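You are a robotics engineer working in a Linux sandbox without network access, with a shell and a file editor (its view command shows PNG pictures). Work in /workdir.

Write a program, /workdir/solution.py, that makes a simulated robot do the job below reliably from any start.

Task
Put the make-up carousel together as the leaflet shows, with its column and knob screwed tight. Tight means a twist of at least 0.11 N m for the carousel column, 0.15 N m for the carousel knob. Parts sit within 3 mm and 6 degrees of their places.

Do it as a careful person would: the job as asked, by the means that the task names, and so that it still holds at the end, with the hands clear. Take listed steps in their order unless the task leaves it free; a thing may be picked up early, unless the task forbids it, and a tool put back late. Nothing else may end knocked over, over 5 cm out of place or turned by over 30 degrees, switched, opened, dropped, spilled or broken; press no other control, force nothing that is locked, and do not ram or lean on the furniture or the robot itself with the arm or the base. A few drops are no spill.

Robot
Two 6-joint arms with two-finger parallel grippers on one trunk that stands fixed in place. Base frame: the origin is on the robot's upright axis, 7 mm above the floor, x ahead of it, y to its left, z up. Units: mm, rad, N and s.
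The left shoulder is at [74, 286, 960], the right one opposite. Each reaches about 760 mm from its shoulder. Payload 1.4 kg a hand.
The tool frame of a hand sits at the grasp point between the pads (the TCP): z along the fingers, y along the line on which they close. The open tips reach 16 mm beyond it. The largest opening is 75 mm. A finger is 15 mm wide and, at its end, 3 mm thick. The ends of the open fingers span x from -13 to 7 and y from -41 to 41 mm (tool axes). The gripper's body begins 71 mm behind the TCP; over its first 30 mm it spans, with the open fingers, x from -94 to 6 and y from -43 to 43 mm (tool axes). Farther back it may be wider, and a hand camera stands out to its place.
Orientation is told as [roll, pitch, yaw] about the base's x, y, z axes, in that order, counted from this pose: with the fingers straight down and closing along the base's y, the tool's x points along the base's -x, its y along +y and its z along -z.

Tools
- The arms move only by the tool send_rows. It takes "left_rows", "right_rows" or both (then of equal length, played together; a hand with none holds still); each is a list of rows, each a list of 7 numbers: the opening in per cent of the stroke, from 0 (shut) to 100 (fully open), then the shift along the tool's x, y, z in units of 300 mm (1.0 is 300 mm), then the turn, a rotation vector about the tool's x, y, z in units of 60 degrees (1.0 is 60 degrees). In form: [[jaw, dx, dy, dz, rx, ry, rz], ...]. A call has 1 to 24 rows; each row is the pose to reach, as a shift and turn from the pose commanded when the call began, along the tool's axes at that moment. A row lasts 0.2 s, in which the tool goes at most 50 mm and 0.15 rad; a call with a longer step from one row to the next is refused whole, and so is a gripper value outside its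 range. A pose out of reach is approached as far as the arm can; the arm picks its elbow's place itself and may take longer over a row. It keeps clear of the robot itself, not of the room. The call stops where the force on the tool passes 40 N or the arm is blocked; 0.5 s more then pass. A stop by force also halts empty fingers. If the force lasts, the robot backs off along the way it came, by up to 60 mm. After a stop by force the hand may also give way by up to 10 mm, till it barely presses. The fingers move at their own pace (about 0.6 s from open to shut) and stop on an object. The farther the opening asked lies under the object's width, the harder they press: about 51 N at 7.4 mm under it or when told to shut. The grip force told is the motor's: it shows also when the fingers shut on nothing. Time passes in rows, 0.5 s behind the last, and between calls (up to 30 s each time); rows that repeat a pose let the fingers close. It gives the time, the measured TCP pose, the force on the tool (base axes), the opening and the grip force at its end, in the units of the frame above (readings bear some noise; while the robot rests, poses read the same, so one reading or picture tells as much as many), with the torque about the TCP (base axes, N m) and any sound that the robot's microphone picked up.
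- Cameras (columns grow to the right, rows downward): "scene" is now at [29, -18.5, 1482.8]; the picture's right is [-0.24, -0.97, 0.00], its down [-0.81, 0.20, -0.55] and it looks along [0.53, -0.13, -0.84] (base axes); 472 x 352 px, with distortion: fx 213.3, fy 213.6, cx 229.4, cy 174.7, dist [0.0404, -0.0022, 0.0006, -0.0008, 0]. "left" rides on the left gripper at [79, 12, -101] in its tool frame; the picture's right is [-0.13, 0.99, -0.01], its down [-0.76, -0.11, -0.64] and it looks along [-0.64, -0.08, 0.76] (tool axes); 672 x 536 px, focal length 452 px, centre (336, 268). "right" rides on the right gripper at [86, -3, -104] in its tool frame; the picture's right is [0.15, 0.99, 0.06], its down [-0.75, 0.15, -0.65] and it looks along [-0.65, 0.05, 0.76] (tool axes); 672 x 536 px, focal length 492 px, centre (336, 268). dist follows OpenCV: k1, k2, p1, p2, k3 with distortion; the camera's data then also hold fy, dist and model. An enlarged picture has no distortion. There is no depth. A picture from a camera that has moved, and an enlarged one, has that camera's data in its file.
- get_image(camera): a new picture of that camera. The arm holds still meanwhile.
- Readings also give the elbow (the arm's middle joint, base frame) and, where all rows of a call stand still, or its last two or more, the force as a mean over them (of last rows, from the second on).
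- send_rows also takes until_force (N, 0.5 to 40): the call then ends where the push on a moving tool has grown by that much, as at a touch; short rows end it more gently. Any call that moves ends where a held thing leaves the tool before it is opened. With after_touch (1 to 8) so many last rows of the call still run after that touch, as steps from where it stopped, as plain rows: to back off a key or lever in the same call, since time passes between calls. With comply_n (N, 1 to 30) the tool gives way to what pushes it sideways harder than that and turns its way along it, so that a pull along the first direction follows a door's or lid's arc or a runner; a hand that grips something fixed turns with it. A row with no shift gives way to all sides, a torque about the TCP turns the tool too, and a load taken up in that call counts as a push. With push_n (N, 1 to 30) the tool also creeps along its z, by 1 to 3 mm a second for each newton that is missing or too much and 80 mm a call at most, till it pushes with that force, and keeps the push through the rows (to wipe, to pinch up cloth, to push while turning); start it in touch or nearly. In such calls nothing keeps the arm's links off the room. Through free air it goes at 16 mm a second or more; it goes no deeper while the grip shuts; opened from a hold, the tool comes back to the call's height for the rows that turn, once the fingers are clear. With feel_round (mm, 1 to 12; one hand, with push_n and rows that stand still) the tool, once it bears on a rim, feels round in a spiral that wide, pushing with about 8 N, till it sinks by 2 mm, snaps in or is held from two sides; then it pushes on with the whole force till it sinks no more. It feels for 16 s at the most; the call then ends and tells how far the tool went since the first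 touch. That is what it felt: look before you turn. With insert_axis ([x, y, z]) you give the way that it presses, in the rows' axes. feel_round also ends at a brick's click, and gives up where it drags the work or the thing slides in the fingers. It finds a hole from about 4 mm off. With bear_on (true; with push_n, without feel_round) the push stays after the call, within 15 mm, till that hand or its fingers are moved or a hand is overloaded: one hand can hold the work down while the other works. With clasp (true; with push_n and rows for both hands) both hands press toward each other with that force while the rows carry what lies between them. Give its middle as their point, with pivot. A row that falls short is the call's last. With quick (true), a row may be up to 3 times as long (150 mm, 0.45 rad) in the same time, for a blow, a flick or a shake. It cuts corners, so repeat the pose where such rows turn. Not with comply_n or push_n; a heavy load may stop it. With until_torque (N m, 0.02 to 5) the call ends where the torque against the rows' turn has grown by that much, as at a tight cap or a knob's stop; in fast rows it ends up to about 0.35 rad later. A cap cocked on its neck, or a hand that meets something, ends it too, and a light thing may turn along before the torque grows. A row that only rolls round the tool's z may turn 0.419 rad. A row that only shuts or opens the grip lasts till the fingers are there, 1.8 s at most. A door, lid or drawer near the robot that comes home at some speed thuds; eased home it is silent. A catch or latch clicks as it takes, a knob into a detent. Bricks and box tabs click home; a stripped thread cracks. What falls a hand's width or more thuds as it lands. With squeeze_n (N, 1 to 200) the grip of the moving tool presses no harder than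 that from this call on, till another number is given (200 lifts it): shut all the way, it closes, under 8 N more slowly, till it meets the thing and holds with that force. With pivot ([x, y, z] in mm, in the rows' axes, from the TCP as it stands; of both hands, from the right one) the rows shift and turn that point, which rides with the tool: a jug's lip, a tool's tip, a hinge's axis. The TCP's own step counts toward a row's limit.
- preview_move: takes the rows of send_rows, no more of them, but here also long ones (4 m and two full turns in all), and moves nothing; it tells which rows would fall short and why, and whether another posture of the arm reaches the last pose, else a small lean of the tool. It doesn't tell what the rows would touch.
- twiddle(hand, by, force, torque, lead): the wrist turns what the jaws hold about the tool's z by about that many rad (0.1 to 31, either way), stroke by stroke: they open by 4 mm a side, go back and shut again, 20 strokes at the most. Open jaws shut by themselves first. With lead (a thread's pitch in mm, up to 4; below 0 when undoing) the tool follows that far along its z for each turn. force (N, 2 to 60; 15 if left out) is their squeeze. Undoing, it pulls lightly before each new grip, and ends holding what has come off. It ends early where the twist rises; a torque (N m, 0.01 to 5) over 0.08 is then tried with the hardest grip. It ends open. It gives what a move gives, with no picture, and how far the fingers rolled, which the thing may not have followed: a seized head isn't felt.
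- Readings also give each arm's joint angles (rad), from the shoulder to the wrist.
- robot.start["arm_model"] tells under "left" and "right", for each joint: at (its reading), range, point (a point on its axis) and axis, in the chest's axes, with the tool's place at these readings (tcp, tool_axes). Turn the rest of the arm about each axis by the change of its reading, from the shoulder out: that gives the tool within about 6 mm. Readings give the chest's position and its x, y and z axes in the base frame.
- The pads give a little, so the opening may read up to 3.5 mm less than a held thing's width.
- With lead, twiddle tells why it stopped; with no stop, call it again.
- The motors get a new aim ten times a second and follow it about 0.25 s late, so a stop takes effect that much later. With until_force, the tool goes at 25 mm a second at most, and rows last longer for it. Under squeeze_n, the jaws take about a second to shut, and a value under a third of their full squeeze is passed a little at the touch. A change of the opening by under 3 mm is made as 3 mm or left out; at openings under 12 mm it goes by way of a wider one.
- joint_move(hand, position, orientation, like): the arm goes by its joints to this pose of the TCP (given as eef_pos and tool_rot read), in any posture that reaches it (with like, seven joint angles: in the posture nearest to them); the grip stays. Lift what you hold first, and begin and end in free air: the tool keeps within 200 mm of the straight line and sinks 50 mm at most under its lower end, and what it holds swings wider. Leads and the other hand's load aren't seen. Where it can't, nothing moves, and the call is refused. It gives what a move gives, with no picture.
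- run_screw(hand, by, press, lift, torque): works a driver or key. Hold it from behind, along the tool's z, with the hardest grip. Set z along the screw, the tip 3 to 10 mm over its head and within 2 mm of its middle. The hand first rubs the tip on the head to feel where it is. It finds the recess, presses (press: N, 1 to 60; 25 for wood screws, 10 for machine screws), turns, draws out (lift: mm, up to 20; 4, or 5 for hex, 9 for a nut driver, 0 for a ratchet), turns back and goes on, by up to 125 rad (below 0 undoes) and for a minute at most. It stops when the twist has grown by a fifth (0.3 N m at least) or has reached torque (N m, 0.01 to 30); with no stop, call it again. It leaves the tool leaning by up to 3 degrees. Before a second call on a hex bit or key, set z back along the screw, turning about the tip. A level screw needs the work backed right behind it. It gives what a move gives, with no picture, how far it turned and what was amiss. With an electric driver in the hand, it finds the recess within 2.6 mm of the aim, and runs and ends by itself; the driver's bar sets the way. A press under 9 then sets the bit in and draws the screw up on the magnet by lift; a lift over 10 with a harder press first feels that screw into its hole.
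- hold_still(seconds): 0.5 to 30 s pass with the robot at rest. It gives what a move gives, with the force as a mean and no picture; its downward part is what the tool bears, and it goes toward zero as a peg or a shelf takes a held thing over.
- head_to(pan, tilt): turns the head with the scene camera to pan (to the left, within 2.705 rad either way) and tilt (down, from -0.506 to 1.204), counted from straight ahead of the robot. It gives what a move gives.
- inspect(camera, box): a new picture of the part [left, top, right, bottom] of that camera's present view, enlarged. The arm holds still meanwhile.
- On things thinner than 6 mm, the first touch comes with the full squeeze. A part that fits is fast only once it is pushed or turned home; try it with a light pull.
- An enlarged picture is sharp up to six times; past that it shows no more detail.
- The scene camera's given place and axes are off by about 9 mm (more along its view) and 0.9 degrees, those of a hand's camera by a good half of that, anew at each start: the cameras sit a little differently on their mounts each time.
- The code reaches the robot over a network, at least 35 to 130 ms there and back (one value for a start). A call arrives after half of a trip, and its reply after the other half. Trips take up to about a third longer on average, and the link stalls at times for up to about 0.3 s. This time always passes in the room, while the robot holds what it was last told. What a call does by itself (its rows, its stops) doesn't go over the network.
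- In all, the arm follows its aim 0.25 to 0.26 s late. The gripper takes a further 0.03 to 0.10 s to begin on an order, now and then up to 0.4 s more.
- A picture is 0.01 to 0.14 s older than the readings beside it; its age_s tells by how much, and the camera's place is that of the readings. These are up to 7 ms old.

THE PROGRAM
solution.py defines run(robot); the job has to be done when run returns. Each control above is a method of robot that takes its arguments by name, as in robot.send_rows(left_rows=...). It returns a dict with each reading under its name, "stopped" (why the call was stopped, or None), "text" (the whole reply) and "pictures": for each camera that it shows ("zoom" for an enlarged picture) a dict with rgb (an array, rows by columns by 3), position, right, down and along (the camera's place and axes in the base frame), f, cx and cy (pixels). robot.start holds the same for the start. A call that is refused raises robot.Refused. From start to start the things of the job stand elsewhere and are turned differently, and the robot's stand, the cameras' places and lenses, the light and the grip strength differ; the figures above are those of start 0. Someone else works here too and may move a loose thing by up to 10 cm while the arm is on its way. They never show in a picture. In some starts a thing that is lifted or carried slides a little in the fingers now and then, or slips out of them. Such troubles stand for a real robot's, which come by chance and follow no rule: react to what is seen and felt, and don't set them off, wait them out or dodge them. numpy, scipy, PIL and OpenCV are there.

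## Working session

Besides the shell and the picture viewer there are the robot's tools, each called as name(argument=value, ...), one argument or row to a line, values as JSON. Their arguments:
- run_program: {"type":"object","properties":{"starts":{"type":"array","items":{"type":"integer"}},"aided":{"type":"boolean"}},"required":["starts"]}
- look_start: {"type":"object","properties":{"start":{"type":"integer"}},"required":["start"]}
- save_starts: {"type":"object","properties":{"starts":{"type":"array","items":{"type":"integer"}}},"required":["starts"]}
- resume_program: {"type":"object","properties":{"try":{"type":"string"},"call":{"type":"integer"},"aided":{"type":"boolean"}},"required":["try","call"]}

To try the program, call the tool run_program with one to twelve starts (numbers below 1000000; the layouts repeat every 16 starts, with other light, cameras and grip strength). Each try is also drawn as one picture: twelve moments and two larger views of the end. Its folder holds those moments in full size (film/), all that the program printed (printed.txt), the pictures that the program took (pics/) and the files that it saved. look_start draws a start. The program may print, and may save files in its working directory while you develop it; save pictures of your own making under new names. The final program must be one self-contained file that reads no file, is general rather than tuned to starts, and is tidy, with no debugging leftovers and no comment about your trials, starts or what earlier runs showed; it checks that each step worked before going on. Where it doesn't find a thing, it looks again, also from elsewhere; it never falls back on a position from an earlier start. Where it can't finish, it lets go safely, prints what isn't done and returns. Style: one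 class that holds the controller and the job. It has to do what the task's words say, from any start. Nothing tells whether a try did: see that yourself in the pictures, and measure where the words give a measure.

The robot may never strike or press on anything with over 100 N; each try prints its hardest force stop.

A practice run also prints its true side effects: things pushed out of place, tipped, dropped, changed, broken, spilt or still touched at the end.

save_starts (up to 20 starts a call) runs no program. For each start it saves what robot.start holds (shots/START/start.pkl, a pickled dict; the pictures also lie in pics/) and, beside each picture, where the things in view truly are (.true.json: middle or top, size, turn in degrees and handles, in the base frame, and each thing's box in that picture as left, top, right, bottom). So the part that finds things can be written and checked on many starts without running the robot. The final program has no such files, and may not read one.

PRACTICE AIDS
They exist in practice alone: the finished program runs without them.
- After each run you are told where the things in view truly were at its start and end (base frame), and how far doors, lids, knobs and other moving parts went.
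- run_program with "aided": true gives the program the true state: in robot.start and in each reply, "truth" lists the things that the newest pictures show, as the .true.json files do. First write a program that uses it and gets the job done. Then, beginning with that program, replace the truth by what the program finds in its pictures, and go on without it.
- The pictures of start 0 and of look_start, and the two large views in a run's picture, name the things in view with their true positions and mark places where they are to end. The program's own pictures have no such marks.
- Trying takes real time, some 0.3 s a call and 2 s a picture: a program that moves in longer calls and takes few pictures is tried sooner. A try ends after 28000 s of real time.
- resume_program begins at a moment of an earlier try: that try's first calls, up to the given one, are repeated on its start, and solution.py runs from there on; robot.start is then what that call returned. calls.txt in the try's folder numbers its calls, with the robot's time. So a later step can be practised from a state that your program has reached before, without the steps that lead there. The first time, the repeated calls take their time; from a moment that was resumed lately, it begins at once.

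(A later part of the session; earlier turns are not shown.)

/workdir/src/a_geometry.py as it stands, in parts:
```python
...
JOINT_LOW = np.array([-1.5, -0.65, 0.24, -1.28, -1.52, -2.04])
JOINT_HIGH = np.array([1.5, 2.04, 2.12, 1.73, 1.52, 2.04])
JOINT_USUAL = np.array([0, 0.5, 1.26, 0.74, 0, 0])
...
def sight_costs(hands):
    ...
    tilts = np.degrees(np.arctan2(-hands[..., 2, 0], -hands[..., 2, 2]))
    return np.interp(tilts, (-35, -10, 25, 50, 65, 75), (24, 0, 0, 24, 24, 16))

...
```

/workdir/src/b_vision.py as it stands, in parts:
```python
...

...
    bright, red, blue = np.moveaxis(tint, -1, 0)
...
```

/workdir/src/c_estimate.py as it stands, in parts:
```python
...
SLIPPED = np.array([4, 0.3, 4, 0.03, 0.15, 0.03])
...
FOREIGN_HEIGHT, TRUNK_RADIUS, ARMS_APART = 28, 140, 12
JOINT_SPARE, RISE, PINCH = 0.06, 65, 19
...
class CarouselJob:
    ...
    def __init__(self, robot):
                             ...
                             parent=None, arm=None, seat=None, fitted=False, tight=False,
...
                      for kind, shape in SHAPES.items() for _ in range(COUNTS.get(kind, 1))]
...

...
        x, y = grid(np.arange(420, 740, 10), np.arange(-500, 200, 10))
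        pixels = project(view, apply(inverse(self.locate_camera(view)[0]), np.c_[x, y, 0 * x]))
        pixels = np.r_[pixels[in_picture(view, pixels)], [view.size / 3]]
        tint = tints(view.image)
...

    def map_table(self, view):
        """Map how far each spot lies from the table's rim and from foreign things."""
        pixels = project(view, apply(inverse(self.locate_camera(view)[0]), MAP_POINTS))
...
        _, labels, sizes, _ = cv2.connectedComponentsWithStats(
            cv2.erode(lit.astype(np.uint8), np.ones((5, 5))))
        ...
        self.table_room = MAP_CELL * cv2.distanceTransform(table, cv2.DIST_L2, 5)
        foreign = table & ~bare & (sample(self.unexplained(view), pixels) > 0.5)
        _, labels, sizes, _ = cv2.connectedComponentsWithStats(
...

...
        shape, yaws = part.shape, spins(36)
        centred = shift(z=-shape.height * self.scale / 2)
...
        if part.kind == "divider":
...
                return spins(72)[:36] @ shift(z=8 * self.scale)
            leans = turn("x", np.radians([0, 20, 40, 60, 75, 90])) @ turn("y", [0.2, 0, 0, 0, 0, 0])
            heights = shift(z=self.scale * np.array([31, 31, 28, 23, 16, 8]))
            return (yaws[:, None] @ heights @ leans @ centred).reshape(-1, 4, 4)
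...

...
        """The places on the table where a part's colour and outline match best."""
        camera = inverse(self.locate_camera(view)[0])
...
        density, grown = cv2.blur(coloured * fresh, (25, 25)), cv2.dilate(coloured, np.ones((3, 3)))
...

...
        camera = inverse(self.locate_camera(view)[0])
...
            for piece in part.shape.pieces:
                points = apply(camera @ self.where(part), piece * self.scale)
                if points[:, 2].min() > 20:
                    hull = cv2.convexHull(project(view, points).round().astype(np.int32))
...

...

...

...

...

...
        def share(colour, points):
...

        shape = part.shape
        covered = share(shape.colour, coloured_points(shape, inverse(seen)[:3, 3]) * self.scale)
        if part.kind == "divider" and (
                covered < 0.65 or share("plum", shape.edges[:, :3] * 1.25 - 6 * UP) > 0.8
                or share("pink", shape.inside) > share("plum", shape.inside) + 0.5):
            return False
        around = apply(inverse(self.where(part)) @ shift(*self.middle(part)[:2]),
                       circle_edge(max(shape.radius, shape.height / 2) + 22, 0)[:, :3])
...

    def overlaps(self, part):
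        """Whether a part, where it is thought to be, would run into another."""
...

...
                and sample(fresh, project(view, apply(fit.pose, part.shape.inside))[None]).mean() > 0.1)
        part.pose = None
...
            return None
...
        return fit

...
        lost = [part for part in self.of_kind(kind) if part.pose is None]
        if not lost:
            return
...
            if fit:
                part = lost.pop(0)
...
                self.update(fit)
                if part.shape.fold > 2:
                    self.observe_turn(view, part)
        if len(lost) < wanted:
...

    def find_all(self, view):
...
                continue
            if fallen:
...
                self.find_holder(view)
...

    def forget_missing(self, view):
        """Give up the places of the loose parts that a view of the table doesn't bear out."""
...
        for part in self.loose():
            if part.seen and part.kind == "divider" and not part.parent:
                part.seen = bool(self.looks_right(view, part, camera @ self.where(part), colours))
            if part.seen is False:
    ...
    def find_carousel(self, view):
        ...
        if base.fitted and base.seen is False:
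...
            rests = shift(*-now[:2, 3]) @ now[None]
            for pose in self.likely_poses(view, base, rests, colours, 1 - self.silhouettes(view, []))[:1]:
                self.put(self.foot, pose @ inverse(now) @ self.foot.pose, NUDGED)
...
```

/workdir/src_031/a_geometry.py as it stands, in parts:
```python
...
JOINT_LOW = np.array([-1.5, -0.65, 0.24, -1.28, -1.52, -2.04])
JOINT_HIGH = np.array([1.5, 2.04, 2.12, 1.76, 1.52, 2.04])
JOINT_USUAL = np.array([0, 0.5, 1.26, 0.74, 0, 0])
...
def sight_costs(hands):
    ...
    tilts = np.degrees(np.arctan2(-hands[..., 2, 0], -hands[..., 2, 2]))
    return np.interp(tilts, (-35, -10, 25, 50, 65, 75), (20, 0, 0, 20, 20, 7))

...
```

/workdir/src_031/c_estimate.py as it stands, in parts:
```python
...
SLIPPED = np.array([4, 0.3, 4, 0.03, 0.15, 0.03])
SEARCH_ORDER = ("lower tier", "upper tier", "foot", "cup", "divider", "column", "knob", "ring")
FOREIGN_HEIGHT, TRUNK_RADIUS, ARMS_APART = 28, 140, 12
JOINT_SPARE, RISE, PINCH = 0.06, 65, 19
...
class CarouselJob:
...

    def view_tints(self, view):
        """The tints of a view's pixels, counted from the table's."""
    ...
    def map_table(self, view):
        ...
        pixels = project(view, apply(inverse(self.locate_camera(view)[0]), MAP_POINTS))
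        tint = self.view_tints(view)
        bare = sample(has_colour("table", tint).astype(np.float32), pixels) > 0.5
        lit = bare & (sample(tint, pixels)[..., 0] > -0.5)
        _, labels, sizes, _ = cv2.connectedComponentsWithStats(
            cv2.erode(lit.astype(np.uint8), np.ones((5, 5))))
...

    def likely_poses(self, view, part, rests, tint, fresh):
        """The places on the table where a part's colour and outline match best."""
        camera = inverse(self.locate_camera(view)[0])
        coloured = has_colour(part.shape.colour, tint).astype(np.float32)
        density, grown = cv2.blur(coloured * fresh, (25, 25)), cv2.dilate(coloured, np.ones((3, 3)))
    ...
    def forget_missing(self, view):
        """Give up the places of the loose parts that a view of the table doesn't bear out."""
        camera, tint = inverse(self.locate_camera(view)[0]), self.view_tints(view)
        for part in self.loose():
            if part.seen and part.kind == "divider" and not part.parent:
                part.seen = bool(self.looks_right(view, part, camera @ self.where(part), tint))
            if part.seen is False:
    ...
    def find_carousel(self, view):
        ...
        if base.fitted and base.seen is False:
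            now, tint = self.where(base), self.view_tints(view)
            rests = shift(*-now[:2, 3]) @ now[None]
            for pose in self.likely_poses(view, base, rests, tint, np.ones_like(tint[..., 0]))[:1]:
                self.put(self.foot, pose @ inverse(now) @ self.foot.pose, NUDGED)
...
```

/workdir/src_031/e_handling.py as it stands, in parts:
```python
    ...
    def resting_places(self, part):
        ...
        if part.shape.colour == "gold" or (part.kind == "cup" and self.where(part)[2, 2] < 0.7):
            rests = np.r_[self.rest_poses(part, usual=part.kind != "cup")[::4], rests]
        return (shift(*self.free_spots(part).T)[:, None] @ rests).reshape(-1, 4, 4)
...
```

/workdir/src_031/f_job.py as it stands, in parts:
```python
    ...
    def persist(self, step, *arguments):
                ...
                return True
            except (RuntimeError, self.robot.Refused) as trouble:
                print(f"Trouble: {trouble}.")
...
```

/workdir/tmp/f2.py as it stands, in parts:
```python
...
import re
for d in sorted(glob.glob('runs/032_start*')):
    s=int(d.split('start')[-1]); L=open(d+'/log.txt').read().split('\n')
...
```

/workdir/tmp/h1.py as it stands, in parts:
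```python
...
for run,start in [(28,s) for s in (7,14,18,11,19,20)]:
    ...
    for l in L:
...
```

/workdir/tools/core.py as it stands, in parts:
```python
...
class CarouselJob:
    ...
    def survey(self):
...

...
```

```bash
cd /workdir && python - <<'E'
import sys; sys.path.insert(0,'/workdir/tools')
from ed import *
redef('has_colour','''
def colour_masks(tint):
    """For each colour, which pixels can have it, by their tints counted from the table's."""
    bright, red, blue = np.moveaxis(tint, -1, 0)
    pink = (red > 0.07) & (blue > 0) & (red + blue > 0.18) & (bright > -1)
    # A strong light turns the rim of a divider pink.
    gleaming = cv2.morphologyEx(np.uint8(pink), cv2.MORPH_TOPHAT, np.ones((19, 19))) > 0
    table = (abs(red + bright / 10) < 0.07) & (abs(blue) < 0.11) & (abs(bright + 0.35) < 0.55)
    masks = dict(pink=pink, table=table, lit=table & (bright > -0.5),
                 plum=(red > 0.14) & (blue > 0.07 + bright / 10) & ((red - bright > 0.6) | gleaming),
                 gold=(blue < -0.17) & (red + blue < 0.12),
                 pale=(red < 0.15) & (blue > -0.15) & (bright > -1))
    return {colour: np.float32(mask) for colour, mask in masks.items()}
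''')
redef('view_tints','''
    def view_colours(self, view):
        """The colour masks of a view of the table."""
        x, y = grid(np.arange(420, 740, 10), np.arange(-500, 200, 10))
        pixels = project(view, apply(inverse(self.locate_camera(view)[0]), np.c_[x, y, 0 * x]))
        pixels = np.r_[pixels[in_picture(view, pixels)], [view.size / 3]]
        tint = tints(view.image)
        return colour_masks(tint - np.median(sample(tint, pixels[None])[0], axis=0))
''')
sub('''        tint = self.view_tints(view)
        bare = sample(has_colour("table", tint).astype(np.float32), pixels) > 0.5
        lit = bare & (sample(tint, pixels)[..., 0] > -0.5)
''','''        colours = self.view_colours(view)
        bare, lit = (sample(colours[colour], pixels) > 0.5 for colour in ("table", "lit"))
''')
redef('rest_poses','''
    def rest_poses(self, part, way):
        """Poses of a part that rests on the table in a way; propped up, it has its middle at the origin."""
        shape, yaws = part.shape, spins(36)
        centred = shift(z=-shape.height * self.scale / 2)
        if way == PROPPED:
            tilts = np.radians([0, 20, 40, 60, 75, 90, 110][:6 + (shape.height > 2 * shape.radius)])
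            return (spins(24)[:, None] @ turn("x", tilts) @ centred).reshape(-1, 4, 4)
        if part.kind == "divider":
            if way == USUAL:
                return spins(72)[:36] @ shift(z=8 * self.scale)
            leans = turn("x", np.radians([0, 20, 40, 60, 75, 90])) @ turn("y", [0.2, 0, 0, 0, 0, 0])
            heights = shift(z=self.scale * np.array([31, 31, 28, 23, 16, 8]))
            return (yaws[:, None] @ heights @ leans @ centred).reshape(-1, 4, 4)
        if (shape.colour, way) == ("gold", USUAL) or (part.kind, way) == ("cup", TOPPLED):
            return yaws @ shift(z=shape.radius * self.scale) @ turn("y", 90 * DEG) @ centred
        return np.eye(4)[None]
''')
sub('def likely_poses(self, view, part, rests, tint, fresh):','def likely_poses(self, view, part, rests, colours, fresh):')
sub('coloured = has_colour(part.shape.colour, tint).astype(np.float32)','coloured = colours[part.shape.colour]')
redef('unexplained','''
    def silhouettes(self, view, parts, margin=1):
        """A mask of the pixels that show one of the parts, with a margin of so many more."""
        camera = inverse(self.locate_camera(view)[0])
        mask = np.zeros(view.image.shape[:2], np.float32)
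        for part in parts:
            for piece in part.shape.pieces:
                points = apply(camera @ self.where(part), piece * self.scale)
                if points[:, 2].min() > 20:
                    hull = cv2.convexHull(project(view, points).round().astype(np.int32))
                    cv2.fillConvexPoly(mask, hull, 1)
        return cv2.dilate(mask, np.ones((2 * margin + 1,) * 2))

    def unexplained(self, view, ignored=()):
        return 1 - self.silhouettes(view, [part for part in self.known() if part not in ignored])

    def supports(self, part, way):
        """The parts on which another may rest in a way."""
        if way != PROPPED:
            return [self.holder] * (part.kind == "divider")
        return [other for other in (self.lower, self.upper, self.holder, self.foot)[:4 - self.lower.fitted]
                if other.pose is not None and other is not part and not other.arm]

    def let_fall(self, view, part, pose):
        """A pose, moved along the line of sight till the part meets the table or another part."""
        points = apply(pose, part.shape.inside * self.scale)
        steps = np.outer(np.arange(-60, 90, 2), unit(points.mean(0) - self.locate_camera(view)[0][:3, 3]))
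        moved = (points + steps[:, None]).reshape(-1, 3)
        gaps = np.min([moved[:, 2]] + [self.distance(other, moved) for other in self.known()], 0)
        meets = (gaps.reshape(len(steps), -1) < 1).sum(1) > 2
        return shift(*steps[(meets[1:] > meets[:-1]).argmax()]) @ pose

    def sightings(self, view, part, way, colours):
        """The poses in which a view may show a part that rests in a way."""
        rests, supports = self.rest_poses(part, way), self.supports(part, way)
        fresh = self.unexplained(view, supports)
        if way != PROPPED:
            return self.likely_poses(view, part, rests, colours, fresh)
        return [self.let_fall(view, part, pose) for support in supports
                for pose in self.likely_poses(view, part, shift(z=self.middle(support)[2] + 10) @ rests,
                                              colours, fresh * self.silhouettes(view, [support], 20))]
''')
redef('looks_right','''
    def looks_right(self, view, part, seen, colours):
        """Whether a part, so seen, has its colour; and, unless it is propped up, bare table round it."""
        def share(colour, points):
            return sample(colours[colour], project(view, apply(seen, points))[None]).mean()

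        shape = part.shape
        covered = share(shape.colour, coloured_points(shape, inverse(seen)[:3, 3]) * self.scale)
        if part.kind == "divider" and (
                covered < 0.65 or share("plum", shape.edges[:, :3] * 1.25 - 6 * UP) > 0.8
                or share("pink", shape.inside) > share("plum", shape.inside) + 0.5):
            return False
        around = apply(inverse(self.where(part)) @ shift(*self.middle(part)[:2]),
                       circle_edge(max(shape.radius, shape.height / 2) + 22, 0)[:, :3])
        return covered > 0.45 if part.way == PROPPED else covered > 0.25 and share("table", around) > 0.2
''')
redef('find','''
    def try_out(self, view, part, way, pose, colours):
        """Fit a lost part that may rest at a pose in a way; None unless the view bears that out."""
        plate = part.kind == "divider"
        askew = way == PROPPED or (plate and way == TOPPLED)
        lean = 0.03 if part.kind in ("divider", "knob", "column") or way != USUAL else 0.001
        resting = (8, 0.15, 0.15) if askew else (20 * lean, lean, lean)
        least = SURE_FIT + 0.06 if askew else GOOD_FIT if plate else SURE_FIT
        fresh = self.unexplained(view, self.supports(part, way))
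        part.way, part.marked, part.upright = way, part.shape.fold <= 2 and not askew, 0 if askew else np.inf
        self.put(part, pose, (3 + 3 * askew, 3, *resting, 4 * lean))
        fit = (way == PROPPED or not self.overlaps(part)) and self.fit(view, part, sighted=True)
        good = (fit and fit.score > least and fit.facing > 0.3 * askew and len(fit.edges) > 35 * askew
                and self.looks_right(view, part, fit.pose, colours)
                and sample(fresh, project(view, apply(fit.pose, part.shape.inside))[None]).mean() > 0.1)
        part.pose = None
        if not good:
            return None
        part.doubted = askew or (self.prepared and (plate or fit.score < SURE_FIT + 0.12))
        fit.guess, fit.spreads = (way, pose), (200, 200, *resting, 20 * lean)
        fit.merit = (fit.score - 0.3 - 0.05 * (way == PROPPED)) * np.sqrt(len(fit.edges))
        return fit

    def find(self, view, kind, ways, earlier=()):
        """Search a view of the table for the lost parts of one kind that rest in one of the ways."""
        lost = [part for part in self.of_kind(kind) if part.pose is None]
        if not lost:
            return
        colours, wanted = self.view_colours(view), len(lost)
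        guesses = [(way, pose) for way in ways for pose in self.sightings(view, lost[0], way, colours)]
        fits = [self.try_out(view, lost[0], *guess, colours) for guess in (*earlier, *guesses)]
        fits = sorted(filter(None, fits), key=lambda fit: -fit.merit)
        for first in fits:
            fit = (lost and first.score > fits[0].score - 0.1
                   and self.try_out(view, lost[0], *first.guess, colours))
            if fit:
                part = lost.pop(0)
                self.put(part, fit.guess[1], fit.spreads)
                self.update(fit)
                if part.shape.fold > 2:
                    self.observe_turn(view, part)
        if len(lost) < wanted:
            self.find(view, kind, ways, [fit.guess for fit in fits])
''')
redef('find_all','''
    def find_all(self, view):
        """Search a view for the lost parts; after every other mishap, also where they may have fallen."""
        fallen = self.prepared and self.mishaps % 2
        for kind in SEARCH_ORDER:
            if kind != "divider":
                self.find(view, kind, (USUAL, TOPPLED, PROPPED)[:1 + self.prepared + fallen])
                continue
            if fallen:
                self.find(view, kind, (TOPPLED, PROPPED))
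            self.find(view, kind, [USUAL])
            if view is self.overview:
                self.find_holder(view)
        for kind in SEARCH_ORDER:
            self.find(view, kind, [TOPPLED])
''')
sub('''        self.find_all(view)
        self.find_holder(view)
''','''        self.find_all(view)
''')
sub('camera, tint = inverse(self.locate_camera(view)[0]), self.view_tints(view)','camera, colours = inverse(self.locate_camera(view)[0]), self.view_colours(view)')
sub('camera @ self.where(part), tint))','camera @ self.where(part), colours))')
sub('now, tint = self.where(base), self.view_tints(view)','now, colours = self.where(base), self.view_colours(view)')
sub('rests, tint, np.ones_like(tint[..., 0]))[:1]','rests, colours, 1 - self.silhouettes(view, []))[:1]')
sub('self.rest_poses(part, usual=part.kind != "cup")[::4]','self.rest_poses(part, TOPPLED if part.kind == "cup" else USUAL)[::4]')
sub('''SEARCH_ORDER = ("lower tier", "upper tier", "foot", "cup", "divider", "column", "knob", "ring")
''','''SEARCH_ORDER = ("lower tier", "upper tier", "foot", "divider", "cup", "column", "knob", "ring")
# The ways in which a loose part may rest: as it was laid out, on another side, or on another part.
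USUAL, TOPPLED, PROPPED = range(3)
''')
sub('marked=True, upright=0, doubted=False, seen=None, style=None)','way=USUAL, marked=True, upright=0, doubted=False, seen=None, style=None)')
sub('2.12, 1.76, 1.52','2.12, 1.73, 1.52')
sub('(20, 0, 0, 20, 20, 7))','(24, 0, 0, 24, 24, 16))')
sub('except (RuntimeError, self.robot.Refused) as trouble','except (RuntimeError, ValueError, self.robot.Refused) as trouble')
E
./build.sh && grep -n "tint" src/c_estimate.py src/[def]_*.py | cut -c1-120; python - <<'E'
s=open('/workdir/tools/st.py').read()
s=s.replace("    for p in j.parts: p.shape=SHAPES[p.kind]\n    return j,v","    for p in j.parts: p.shape=SHAPES[p.kind]; p.way=getattr(p,'way',0)\n    if v.size[0]>1000: j.overview=v\n    return j,v")
open('/workdir/tools/st.py','w').write(s)
s=open('/workdir/tools/t6.py').read()
s=s.replace("if 5<x<300]","if 11<x<300]")
open('/workdir/tools/t6.py','w').write(s)
E
python tools/t6.py 2>&1 | grep -v "lost \[\] off \[\]" | cut -c1-200 | tail -14
```

```text
src/c_estimate.py:399:        tint = tints(view.image)
src/c_estimate.py:400:        return colour_masks(tint - np.median(sample(tint, pixels[None])[0], axis=0))
21:11 5s lost [] off [('divider', 22), ('divider', 43), ('column', 23)]
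21:2 3s lost [] off [('divider', 13), ('divider', 22)]
21:7 4s lost [] off [('divider', 24), ('divider', 21)]
32:62 7s lost ['divider'] off []
32:66 4s lost [] off [('divider', 63), ('divider', 49)]
32:76 3s lost [] off [('divider', 30), ('column', 24)]
32:82 3s lost [] off [('divider', 58), ('divider', 45)]
```

```bash
cd /workdir && python - <<'E'
import glob,re
for f in sorted(glob.glob('runs/032_*/log.txt')):
    cur=None
    for l in open(f):
        m=re.search(r' insert (.*)$',l)
        if m and 'offset' not in l: cur=[f[14:16],m.group(1)[:3]]
        elif cur and 'lowered' in l:
            n=re.findall(r'-?\d+\.?\d*',l.split('lowered')[1]); t=('T' if 'True' in l else 'F')+f'{float(n[3]):.0f}/{float(n[-1]):.0f}'
            if t!=cur[-1]: cur.append(t)
        elif cur and 'wiggle' in l: cur.append('w')
        elif cur and 'offset insert' in l:
            if any(c[0]=='F' for c in cur[2:]): print(*cur)
            cur=None
E
```

```text
62 kno T13/-0 F9/-10 w F9/-20 w F8/-29
65 kno T13/1 F9/-10 w T9/-17 T8/-27
66 kno T10/1 F8/-9 w T7/-9
70 div F20/-9
71 div F20/-6
72 div F4/-12
72 div F4/-14
72 kno T15/-2 F13/-11 w F13/-19 w T8/-26
73 kno T15/-1 F10/-10 w F9/-19 w F9/-29
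73 kno T14/-1 F10/-12 w F9/-22 w T8/-31
73 kno T13/40 F9/30 w F8/20 w T8/11
75 col F14/-5 F14/-19 w F13/-31 w F12/-43
75 col T12/3 F9/-7 w T3/-1
75 kno F18/-7 F18/-24 w F19/-40 w F20/-57
75 kno T12/13 F17/0 w F16/-14 w F16/-29
75 kno T15/-6 F10/-16 w F10/-26 w F10/-36
75 cup F15/-4 F14/-18 w F13/-32 w F10/-44
75 cup F13/-12 F9/-23 w T-1/-14
76 div F30/-10
```

```bash
cd /workdir
grep -n -A16 "^PLACES" src/a_geometry.py | cut -c1-130; cat > tmp/f1.py <<'E'
import sys; sys.path.insert(0,'/workdir/tools')
from st import *
run,start,n=map(int,sys.argv[1:4]); kind=sys.argv[4]; way=int(sys.argv[5])
if not n:
    L=open(f'/workdir/runs/{run:03d}_start{start}/log.txt').read().split('\n'); n0=[int(l.split()[0]) for l in L if 'CHECKPOINT prepare' in l][0]
    n=[int(l.split()[0]) for l in L if 'look H' in l and int(l.split()[0])<=n0 and 'foo' in l and 'upp' in l and 'cup' in l and int(l.split()[0])<60][-1]
j,v=state(run,start,n); j.mishaps=0
print([t[1:3] for t in truth(j,kind)])
for p in j.of_kind(kind):
    if len(sys.argv)>6 and p.pose is not None and not p.fitted: j.lose(p)
p=[p for p in j.of_kind(kind) if p.pose is None][0]
colours=j.view_colours(v); out=[]
for pose in j.sightings(v,p,way,colours):
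    p.marked,p.upright,p.way=True,np.inf,way
    j.put(p,pose,(3,3,.6,.03,.03,.12) if way<2 else (6,3,8,.15,.15,.12))
    ov=j.overlaps(p); fit=j.fit(v,p,True)
    if fit:
        seen=fit.pose; shape=p.shape
        def share(colour, points): return round(float(sample(colours[colour], project(v, apply(seen, points))[None]).mean()),2)
        pts=coloured_points(shape, inverse(seen)[:3, 3]) * j.scale
        out.append((round(float(fit.score),2),len(fit.edges),j.middle(p).round().tolist(),pose[:3,2 if kind!='divider' else 1].round(1).tolist(),'ov' if ov else '',bool(j.looks_right(v,p,seen,colours)),share(shape.colour,pts),share('plum',shape.inside),share('pink',shape.inside),share("plum", shape.edges[:, :3] * 1.25 - 6 * UP)))
    p.pose=None
for o in sorted(out,reverse=True)[:9 if kind=='divider' else 4]: print(*o)
E
python tmp/f1.py 32 76 0 column 0 x; python tmp/f1.py 21 11 0 column 0 x; python tmp/f1.py 32 76 0 divider 0 x; python tmp/f1.py 32 62 0 divider 0 x
```

```text
496:PLACES = {
497-    "ring": Record(on="foot", seats=shift(z=[14]), mouth=34, thread=0),
498-    "lower tier": Record(on="foot", seats=shift(z=[24.5]) @ turn("z", SIDEWAYS), mouth=23, thread=0),
499-    "divider": Record(on="lower tier", seats=SLOTS, mouth=24, thread=0),
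500-    "column": Record(on="lower tier", seats=shift(z=[36]), mouth=12, thread=5),
501-    "upper tier": Record(on="lower tier", seats=shift(z=120) @ spins(12)[[1, 3]], mouth=24, thread=0),
502-    "knob": Record(on="lower tier", seats=shift(z=[130]), mouth=14, thread=6),
503-    "cup": Record(on="upper tier", seats=SEATS, mouth=9, thread=0),
504-}
505-
506-
507-def make_style(contacts, width, opening, squeeze, pad=(-1.5, 10), fold=24, steepest=(-30, 50),
508-               costs=0, rolls=(0,)):
509-    """A style of gripping a part.
510-
511-    The pad's point (tool x and z) comes to one of the contacts, whose y axis is
512-    the line of closing, turned in fold ways round the part. The hand may lean
[([445.0, 58.0, 750.0], 149.0)]
0.64 194 [446.0, 61.0, 15.0] [-0.9, 0.5, 0.0]  True 0.58 0.0 0.0 0.0
0.58 209 [467.0, 49.0, 15.0] [0.9, -0.5, 0.0]  True 0.53 0.0 0.0 0.0
0.53 209 [467.0, 52.0, 15.0] [0.8, -0.6, 0.0]  True 0.55 0.0 0.0 0.0
0.5 194 [440.0, 67.0, 15.0] [-0.8, 0.6, 0.0]  True 0.55 0.0 0.0 0.0
[([749.0, -47.0, 756.0], 64.0)]
0.66 213 [740.0, -41.0, 16.0] [0.3, 0.9, 0.0]  True 0.98 0.0 0.0 0.0
0.66 196 [737.0, -62.0, 16.0] [-0.5, -0.9, 0.0]  True 0.97 0.0 0.0 0.0
0.46 196 [731.0, -65.0, 16.0] [-0.3, -0.9, 0.0]  True 0.94 0.0 0.0 0.0
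0.38 215 [743.0, -53.0, 16.0] [0.3, 0.9, 0.0]  True 0.85 0.0 0.0 0.0
[([431.0, -300.0, 768.0], -5.0), ([423.0, -344.0, 768.0], 176.0), ([428.0, -381.0, 768.0], 169.0), ([422.0, -400.0, 768.0], -6.0), ([423.0, -421.0, 768.0], 179.0), ([416.0, -467.0, 768.0], -5.0)]
0.7 82 [431.0, -377.0, 33.0] [-0.2, -1.0, 0.0]  True 0.75 0.95 0.4 0.22
0.66 82 [428.0, -341.0, 33.0] [-0.1, -1.0, 0.0]  True 1.0 0.95 0.54 0.17
0.66 82 [428.0, -419.0, 33.0] [0.0, 1.0, 0.0]  True 1.0 1.0 0.4 0.42
0.58 82 [416.0, -341.0, 33.0] [0.0, 1.0, 0.0]  True 1.0 0.92 0.57 0.12
0.57 82 [422.0, -278.0, 33.0] [-0.1, -1.0, 0.0]  True 0.98 0.04 0.05 0.22
0.56 82 [440.0, -341.0, 33.0] [-0.1, -1.0, 0.0]  True 1.0 0.94 0.53 0.2
0.56 82 [410.0, -278.0, 33.0] [-0.1, -1.0, 0.0]  True 0.98 0.04 0.06 0.21
0.51 82 [434.0, -296.0, 33.0] [-0.1, -1.0, 0.0]  True 1.0 0.56 0.8 0.14
0.47 82 [428.0, -398.0, 33.0] [-0.1, -1.0, 0.0]  True 1.0 0.96 0.42 0.51
[([486.0, -101.0, 761.0], -148.0), ([498.0, -127.0, 761.0], -145.0), ([487.0, -170.0, 761.0], -149.0), ([527.0, -206.0, 761.0], -149.0), ([548.0, -235.0, 761.0], -155.0), ([564.0, -249.0, 761.0], 32.0)]
0.67 82 [536.0, -242.0, 31.0] [-0.3, 0.9, 0.0]  True 0.79 0.77 0.07 0.3
0.66 82 [518.0, -215.0, 31.0] [-0.5, 0.9, 0.0]  True 0.77 0.69 0.07 0.04
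0.65 82 [488.0, -134.0, 31.0] [-0.6, 0.8, 0.0]  False 0.61 0.62 0.07 0.15
0.58 82 [476.0, -110.0, 31.0] [-0.5, 0.9, 0.0]  True 1.0 0.77 0.13 0.04
0.55 82 [479.0, -179.0, 31.0] [-0.5, 0.9, 0.0]  True 0.94 0.84 0.07 0.04
0.54 82 [554.0, -257.0, 31.0] [-0.5, 0.9, 0.0]  True 0.97 0.89 0.12 0.2
0.49 82 [467.0, -182.0, 31.0] [-0.4, 0.9, 0.0]  True 0.83 0.79 0.07 0.06
0.48 82 [530.0, -218.0, 31.0] [-0.5, 0.9, 0.0]  True 0.81 0.72 0.09 0.27
0.41 82 [815.0, 193.0, 31.0] [-0.7, 0.7, 0.0]  False 0.2 0.61 0.57 0.12
```

```bash
cd /workdir && cat > tmp/e1.py <<'E'
import sys; sys.path.insert(0,'/workdir/tools')
from st import *
for kind,h in (('column',84),('knob',41)):
  for d in sorted(glob.glob('runs/032_start*')):
    s=int(d.split('start')[-1]); L=open(d+'/log.txt').read().split('\n'); out=[]
    i=[k for k,l in enumerate(L) if 'reach_for' in l and ' '+kind in l][0]
    for l in [l for l in L[i:i+9] if ' look ' in l and 'look H' not in l][:2]:
        j,v=state(32,s,int(l.split()[0])); p=j.of_kind(kind)[0]; j.look(v)
        a=j.fit(v,p); j.put(p,j.where(p)@shift(z=h*j.scale)@turn('x',np.pi),0.5*NUDGED,kept=(1,)*6); b=j.fit(v,p)
        out.append('%.2f/%.2f(%d)'%(a.score,b.score,len(a.edges)) if a and b else '-')
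    print(kind,s,*out)
E
python tmp/e1.py
```

```text
column 62 0.57/0.60(132) 0.50/0.54(151)
column 65 0.65/0.59(136) 0.61/0.51(173)
column 66 0.48/0.48(115) 0.52/0.56(178)
column 70 0.57/0.59(159) 0.61/0.59(182)
column 71 0.53/0.52(130) 0.49/0.46(180)
column 72 0.63/0.58(136) 0.57/0.53(179)
column 73 0.60/0.58(196) 0.62/0.57(194)
column 74 0.69/0.65(183) 0.69/0.69(190)
column 75 0.58/0.58(176) 0.63/0.59(167)
column 76 0.57/0.56(195) 0.61/0.58(192)
column 77 0.66/0.66(135) 0.61/0.64(164)
column 82 0.73/0.75(105) 0.71/0.71(144)
knob 62 0.51/0.34(123) 0.50/0.32(121)
knob 65 0.51/0.22(116) 0.46/0.24(117)
knob 66 0.53/0.32(123) 0.50/0.28(123)
knob 70 0.58/0.33(123) 0.56/0.28(123)
knob 71 0.55/0.31(85) 0.47/0.25(124)
knob 72 0.65/0.45(41) 0.66/0.25(78)
knob 73 0.58/0.25(91) 0.52/0.25(88)
knob 74 0.62/0.27(73) 0.73/0.39(75)
knob 75 0.49/0.27(123) 0.48/0.24(123)
knob 76 0.69/0.53(36) 0.63/0.42(98)
knob 77 0.53/0.25(85) 0.49/0.25(120)
knob 82 0.02/0.02(122)
```

```bash
cd /workdir && cat > tmp/e1.py <<'E'
import sys; sys.path.insert(0,'/workdir/tools')
from st import *
for run in (21,32):
  for d in sorted(glob.glob(f'runs/0{run}_start*')):
    s=int(d.split('start')[-1]); L=open(d+'/log.txt').read().split('\n'); n0=[int(l.split()[0]) for l in L if 'CHECKPOINT prepare' in l][0]
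    n=[int(l.split()[0]) for l in L if 'look H' in l and int(l.split()[0])<=n0 and 'foo' in l and 'upp' in l and 'cup' in l and int(l.split()[0])<60][-1]
    j,v=state(run,s,n); p=j.column
    if p.pose is None: continue
    j.look(v); c=j.view_colours(v); seen=inverse(j.locate_camera(v)[0])@j.where(p)
    f=lambda col,z: '%.1f'%sample(c[col],project(v,apply(seen,np.outer(z,UP)*j.scale))[None]).mean()
    z=np.arange(99,106); print(s,'true',f('table',z),f('gold',z),'flip',f('table',84-z),f('gold',84-z),end=' | ')
E
python tmp/e1.py
```

```text
0 true 0.0 1.0 flip 1.0 0.0 | 1 true 0.0 1.0 flip 1.0 0.0 | 10 true 0.0 1.0 flip 1.0 0.0 | 11 true 0.0 1.0 flip 1.0 0.0 | 2 true 0.0 1.0 flip 1.0 0.0 | 3 true 0.0 1.0 flip 1.0 0.0 | 4 true 0.0 1.0 flip 0.3 0.3 | 5 true 0.0 1.0 flip 1.0 0.0 | 6 true 0.0 1.0 flip 1.0 0.0 | 7 true 0.0 1.0 flip 1.0 0.0 | 8 true 0.0 1.0 flip 1.0 0.0 | 9 true 0.0 1.0 flip 1.0 0.0 | 62 true 0.0 1.0 flip 0.0 1.0 | 65 true 0.0 1.0 flip 1.0 0.0 | 66 true 0.0 1.0 flip 1.0 0.0 | 70 true 0.0 1.0 flip 1.0 0.0 | 71 true 0.0 1.0 flip 1.0 0.0 | 72 true 0.0 1.0 flip 1.0 0.0 | 73 true 0.0 1.0 flip 1.0 0.0 | 74 true 0.0 1.0 flip 1.0 0.0 | 75 true 0.0 1.0 flip 1.0 0.0 | 76 true 0.0 1.0 flip 1.0 0.0 | 82 true 0.0 1.0 flip 1.0 0.0 | 
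```

```bash
cd /workdir && python - <<'E'
import sys; sys.path.insert(0,'/workdir/tools')
from ed import *
sub('covered < 0.65 or','covered < 0.55 or')
sub('''            return False
        around = apply(''','''            return False
        # Only its stud tells one end of the column from the other.
        if part is self.column and share("table", np.outer(range(99, 106), UP) * self.scale) > 0.5:
            return False
        around = apply(''')
sub('''                if not self.lower_to(part, height):
                    self.wiggle(arm, radius)''','''                if not self.lower_to(part, height):
                    self.nudge(arm, 5 * UP)
                    self.wiggle(arm, radius)''')
s=open('/workdir/tools/dev.py').read()
s=s[:s.index('def _play(')]+'''def _insert(s,part):
    arm=part.arm; s.carried=getattr(s,'carried',{}); n=s.carried[part.kind]=s.carried.get(part.kind,0)+1
    for kind,nth,dx,dy in STAGE:
        if (kind,nth)==(part.kind,n):
            s.move(arm,shift(dx,dy)@s.hand(arm))
            s.log('STAGED drop',kind,s.middle(part).round())
            arm.jaw=min(arm.opening+20,STROKE); s.play(arm,[arm.aim]*2)
            s.move(arm,shift(z=30)@s.hand(arm)); arm.jaw=0; s.play(arm,[arm.aim])
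            s.log('RAISE staged drop of',kind); e=RuntimeError('staged drop'); e.told=1; raise e
    return _ins(s,part)
_ins=Dev.insert; Dev.insert=_insert
def _find(s,view,kind,ways,*a):
    lost=[p for p in s.of_kind(kind) if p.pose is None]; t=time.process_time(); CarouselJob.find(s,view,kind,ways,*a)
    if s.prepared and lost and not a and (2 in ways or lost[0].pose is not None): s.log('found',kind,list(ways),'%.0fs'%(time.process_time()-t),*[(p.way,s.middle(p).round().tolist(),round(float(s.where(p)[2,2]),2),bool(p.doubted)) for p in lost if p.pose is not None])
Dev.find=_find
'''
s=s.replace('share of the way]','dx, dy]')
open('/workdir/tools/dev.py','w').write(s)
import json
json.dump({'1000':[['ring',1,18,0]],'1003':[['ring',1,40,10],['column',1,35,10]],'1008':[['knob',1,30,20]],'1009':[['divider',1,-10,30]],'1015':[['divider',4,10,25]],'1027':[['cup',1,15,15]],'1031':[['column',1,15,-10]],'1060':[['knob',1,12,-8]],'1064':[['upper tier',1,25,10]],'1072':[['lower tier',1,20,10]],'1076':[['cup',3,14,10]]},open('/workdir/tmp/stage.json','w'))
E
./build.sh; python tools/t6.py 2>&1 | grep -v "lost \[\] off \[\]" | cut -c1-200 | tail -8
cat > tmp/e2.py <<'E'
import sys; sys.path.insert(0,'/workdir/tools')
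from st import *
for m in (0,1):
    j,v=state(32,75,690); j.mishaps=m; j.look(v); j.forget_missing(v); j.map_table(v); lost=[p for p in j.parts if p.pose is None]; t=time.time(); j.find_all(v)
    print(m,'%.0fs'%(time.time()-t),[(p.kind,p.way,p.doubted,None if p.pose is None else tw(p.pose)) for p in lost],truth(j,'cup'))
# phantoms: lose one of each kind but keep its picture masked
import copy
for run,s,n in ((32,75,690),(32,62,543),(32,66,991)):
  for kind in ('ring','cup','knob','column','divider'):
    j,v=state(run,s,n); j.mishaps=1; j.look(v); q=copy.copy(j.of_kind(kind)[0]); q.slot=j.add_states(np.zeros(6)); j.lose(q); j.parts.append(q); t=time.time()
    for p in j.of_kind(kind):
        if p.pose is None and p is not q: j.parts.remove(q); j.find(v,kind,[0]); j.parts.append(q)
    j.find(v,kind,(0,1,2)); print(s,kind,'%.0fs'%(time.time()-t),None if q.pose is None else (q.way,j.middle(q).round(),round(j.fit(v,q).score,2)))
E
python tmp/e2.py 2>&1 | cut -c1-250; cat tools/devsol.py
```

```text
21:11 4s lost ['column'] off [('divider', 22), ('divider', 43)]
21:2 3s lost [] off [('divider', 13), ('divider', 22)]
21:7 3s lost [] off [('divider', 24), ('divider', 21)]
32:66 4s lost [] off [('divider', 63), ('divider', 49)]
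32:76 3s lost [] off [('divider', 30)]
32:82 3s lost [] off [('divider', 58), ('divider', 45)]
0 3s [('cup', 1, np.False_, array([427.9,  74.7,  19.3,  -2.5,  87.6,   2.4]))] [('cup', [486.0, 287.0, 772.0], -33.0, 0), ('cup', [664.0, 89.0, 772.0], 175.0, 0), ('cup', [459.0, 76.0, 761.0], -86.0, 90)]
1 7s [('cup', 1, np.False_, array([427.9,  74.7,  19.3,  -2.5,  87.6,   2.4]))] [('cup', [486.0, 287.0, 772.0], -33.0, 0), ('cup', [664.0, 89.0, 772.0], 175.0, 0), ('cup', [459.0, 76.0, 761.0], -86.0, 90)]
75 ring 3s (2, array([ 479., -193.,   16.]), np.float64(0.73))
75 cup 7s (1, array([ 492., -593.,   21.]), np.float64(0.49))
75 knob 2s (2, array([ 465., -220.,   41.]), np.float64(0.69))
75 column 2s None
75 divider 3s None
62 ring 3s (2, array([ 449., -100.,   15.]), np.float64(0.63))
62 cup 7s (1, array([739., 328.,  19.]), np.float64(0.59))
62 knob 1s (2, array([ 540., -246.,   18.]), np.float64(0.69))
62 column 2s None
62 divider 4s None
66 ring 3s (2, array([ 389., -400.,   32.]), np.float64(0.01))
66 cup 26s (2, array([ 429., -354.,   34.]), np.float64(0.59))
66 knob 2s (2, array([ 405., -459.,    4.]), np.float64(0.74))
66 column 2s None
66 divider 3s (0, array([ 839., -244.,   31.]), np.float64(0.43))
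import sys; sys.path.insert(0,'/workdir/tools')
from dev import *
def run(robot): resume(robot) if robot.start['time_s']>1 else main(robot)
```

```bash
cd /workdir && python - <<'E'
import sys; sys.path.insert(0,'/workdir/tools')
from ed import *
sub('share("table", np.outer(range(99, 106), UP) * self.scale) > 0.5','share("table", circle_edge(6, 102)[:, :3] * self.scale) > 0.85')
sub('''        return [other for other in (self.lower, self.upper, self.holder, self.foot)[:4 - self.lower.fitted]''','''        return [other for other in (self.lower, self.upper, self.foot)[:3 - self.lower.fitted]''')
sub('''            tilts = np.radians([0, 20, 40, 60, 75, 90, 110][:6 + (shape.height > 2 * shape.radius)])
''','''            flat = shape.height < shape.radius
            tilts = np.radians([0, 12, 24, 36] if flat else [0, 20, 40, 60, 75, 90, 110])
''')
sub('part.doubted = askew or (self.prepared and','part.doubted = way != USUAL or (self.prepared and')
E
./build.sh; python tools/t6.py 2>&1 | grep -v "lost \[\] off \[\]" | cut -c1-200 | tail -8; python tmp/e2.py 2>&1 | cut -c1-150 | grep -v None
```

```text
21:11 5s lost [] off [('divider', 22), ('divider', 43)]
21:2 4s lost [] off [('divider', 13), ('divider', 22)]
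21:7 4s lost [] off [('divider', 24), ('divider', 21)]
32:66 4s lost [] off [('divider', 63), ('divider', 49)]
32:76 4s lost [] off [('divider', 30)]
32:82 4s lost [] off [('divider', 58), ('divider', 45)]
0 3s [('cup', 1, True, array([427.9,  74.7,  19.3,  -2.5,  87.6,   2.4]))] [('cup', [486.0, 287.0, 772.0], -33.0, 0), ('cup', [664.0, 89.0, 772.0], 17
1 6s [('cup', 1, True, array([427.9,  74.7,  19.3,  -2.5,  87.6,   2.4]))] [('cup', [486.0, 287.0, 772.0], -33.0, 0), ('cup', [664.0, 89.0, 772.0], 17
75 cup 6s (1, array([ 492., -593.,   21.]), np.float64(0.49))
62 cup 7s (1, array([739., 328.,  19.]), np.float64(0.59))
66 divider 3s (0, array([ 839., -244.,   31.]), np.float64(0.43))
```

```bash
cd /workdir && cp -r src src_033 && cp tools/devsol.py solution.py
python -c "
import sys; sys.path.insert(0,'tools'); import dev; print('ok')"
```

```text
ok
```

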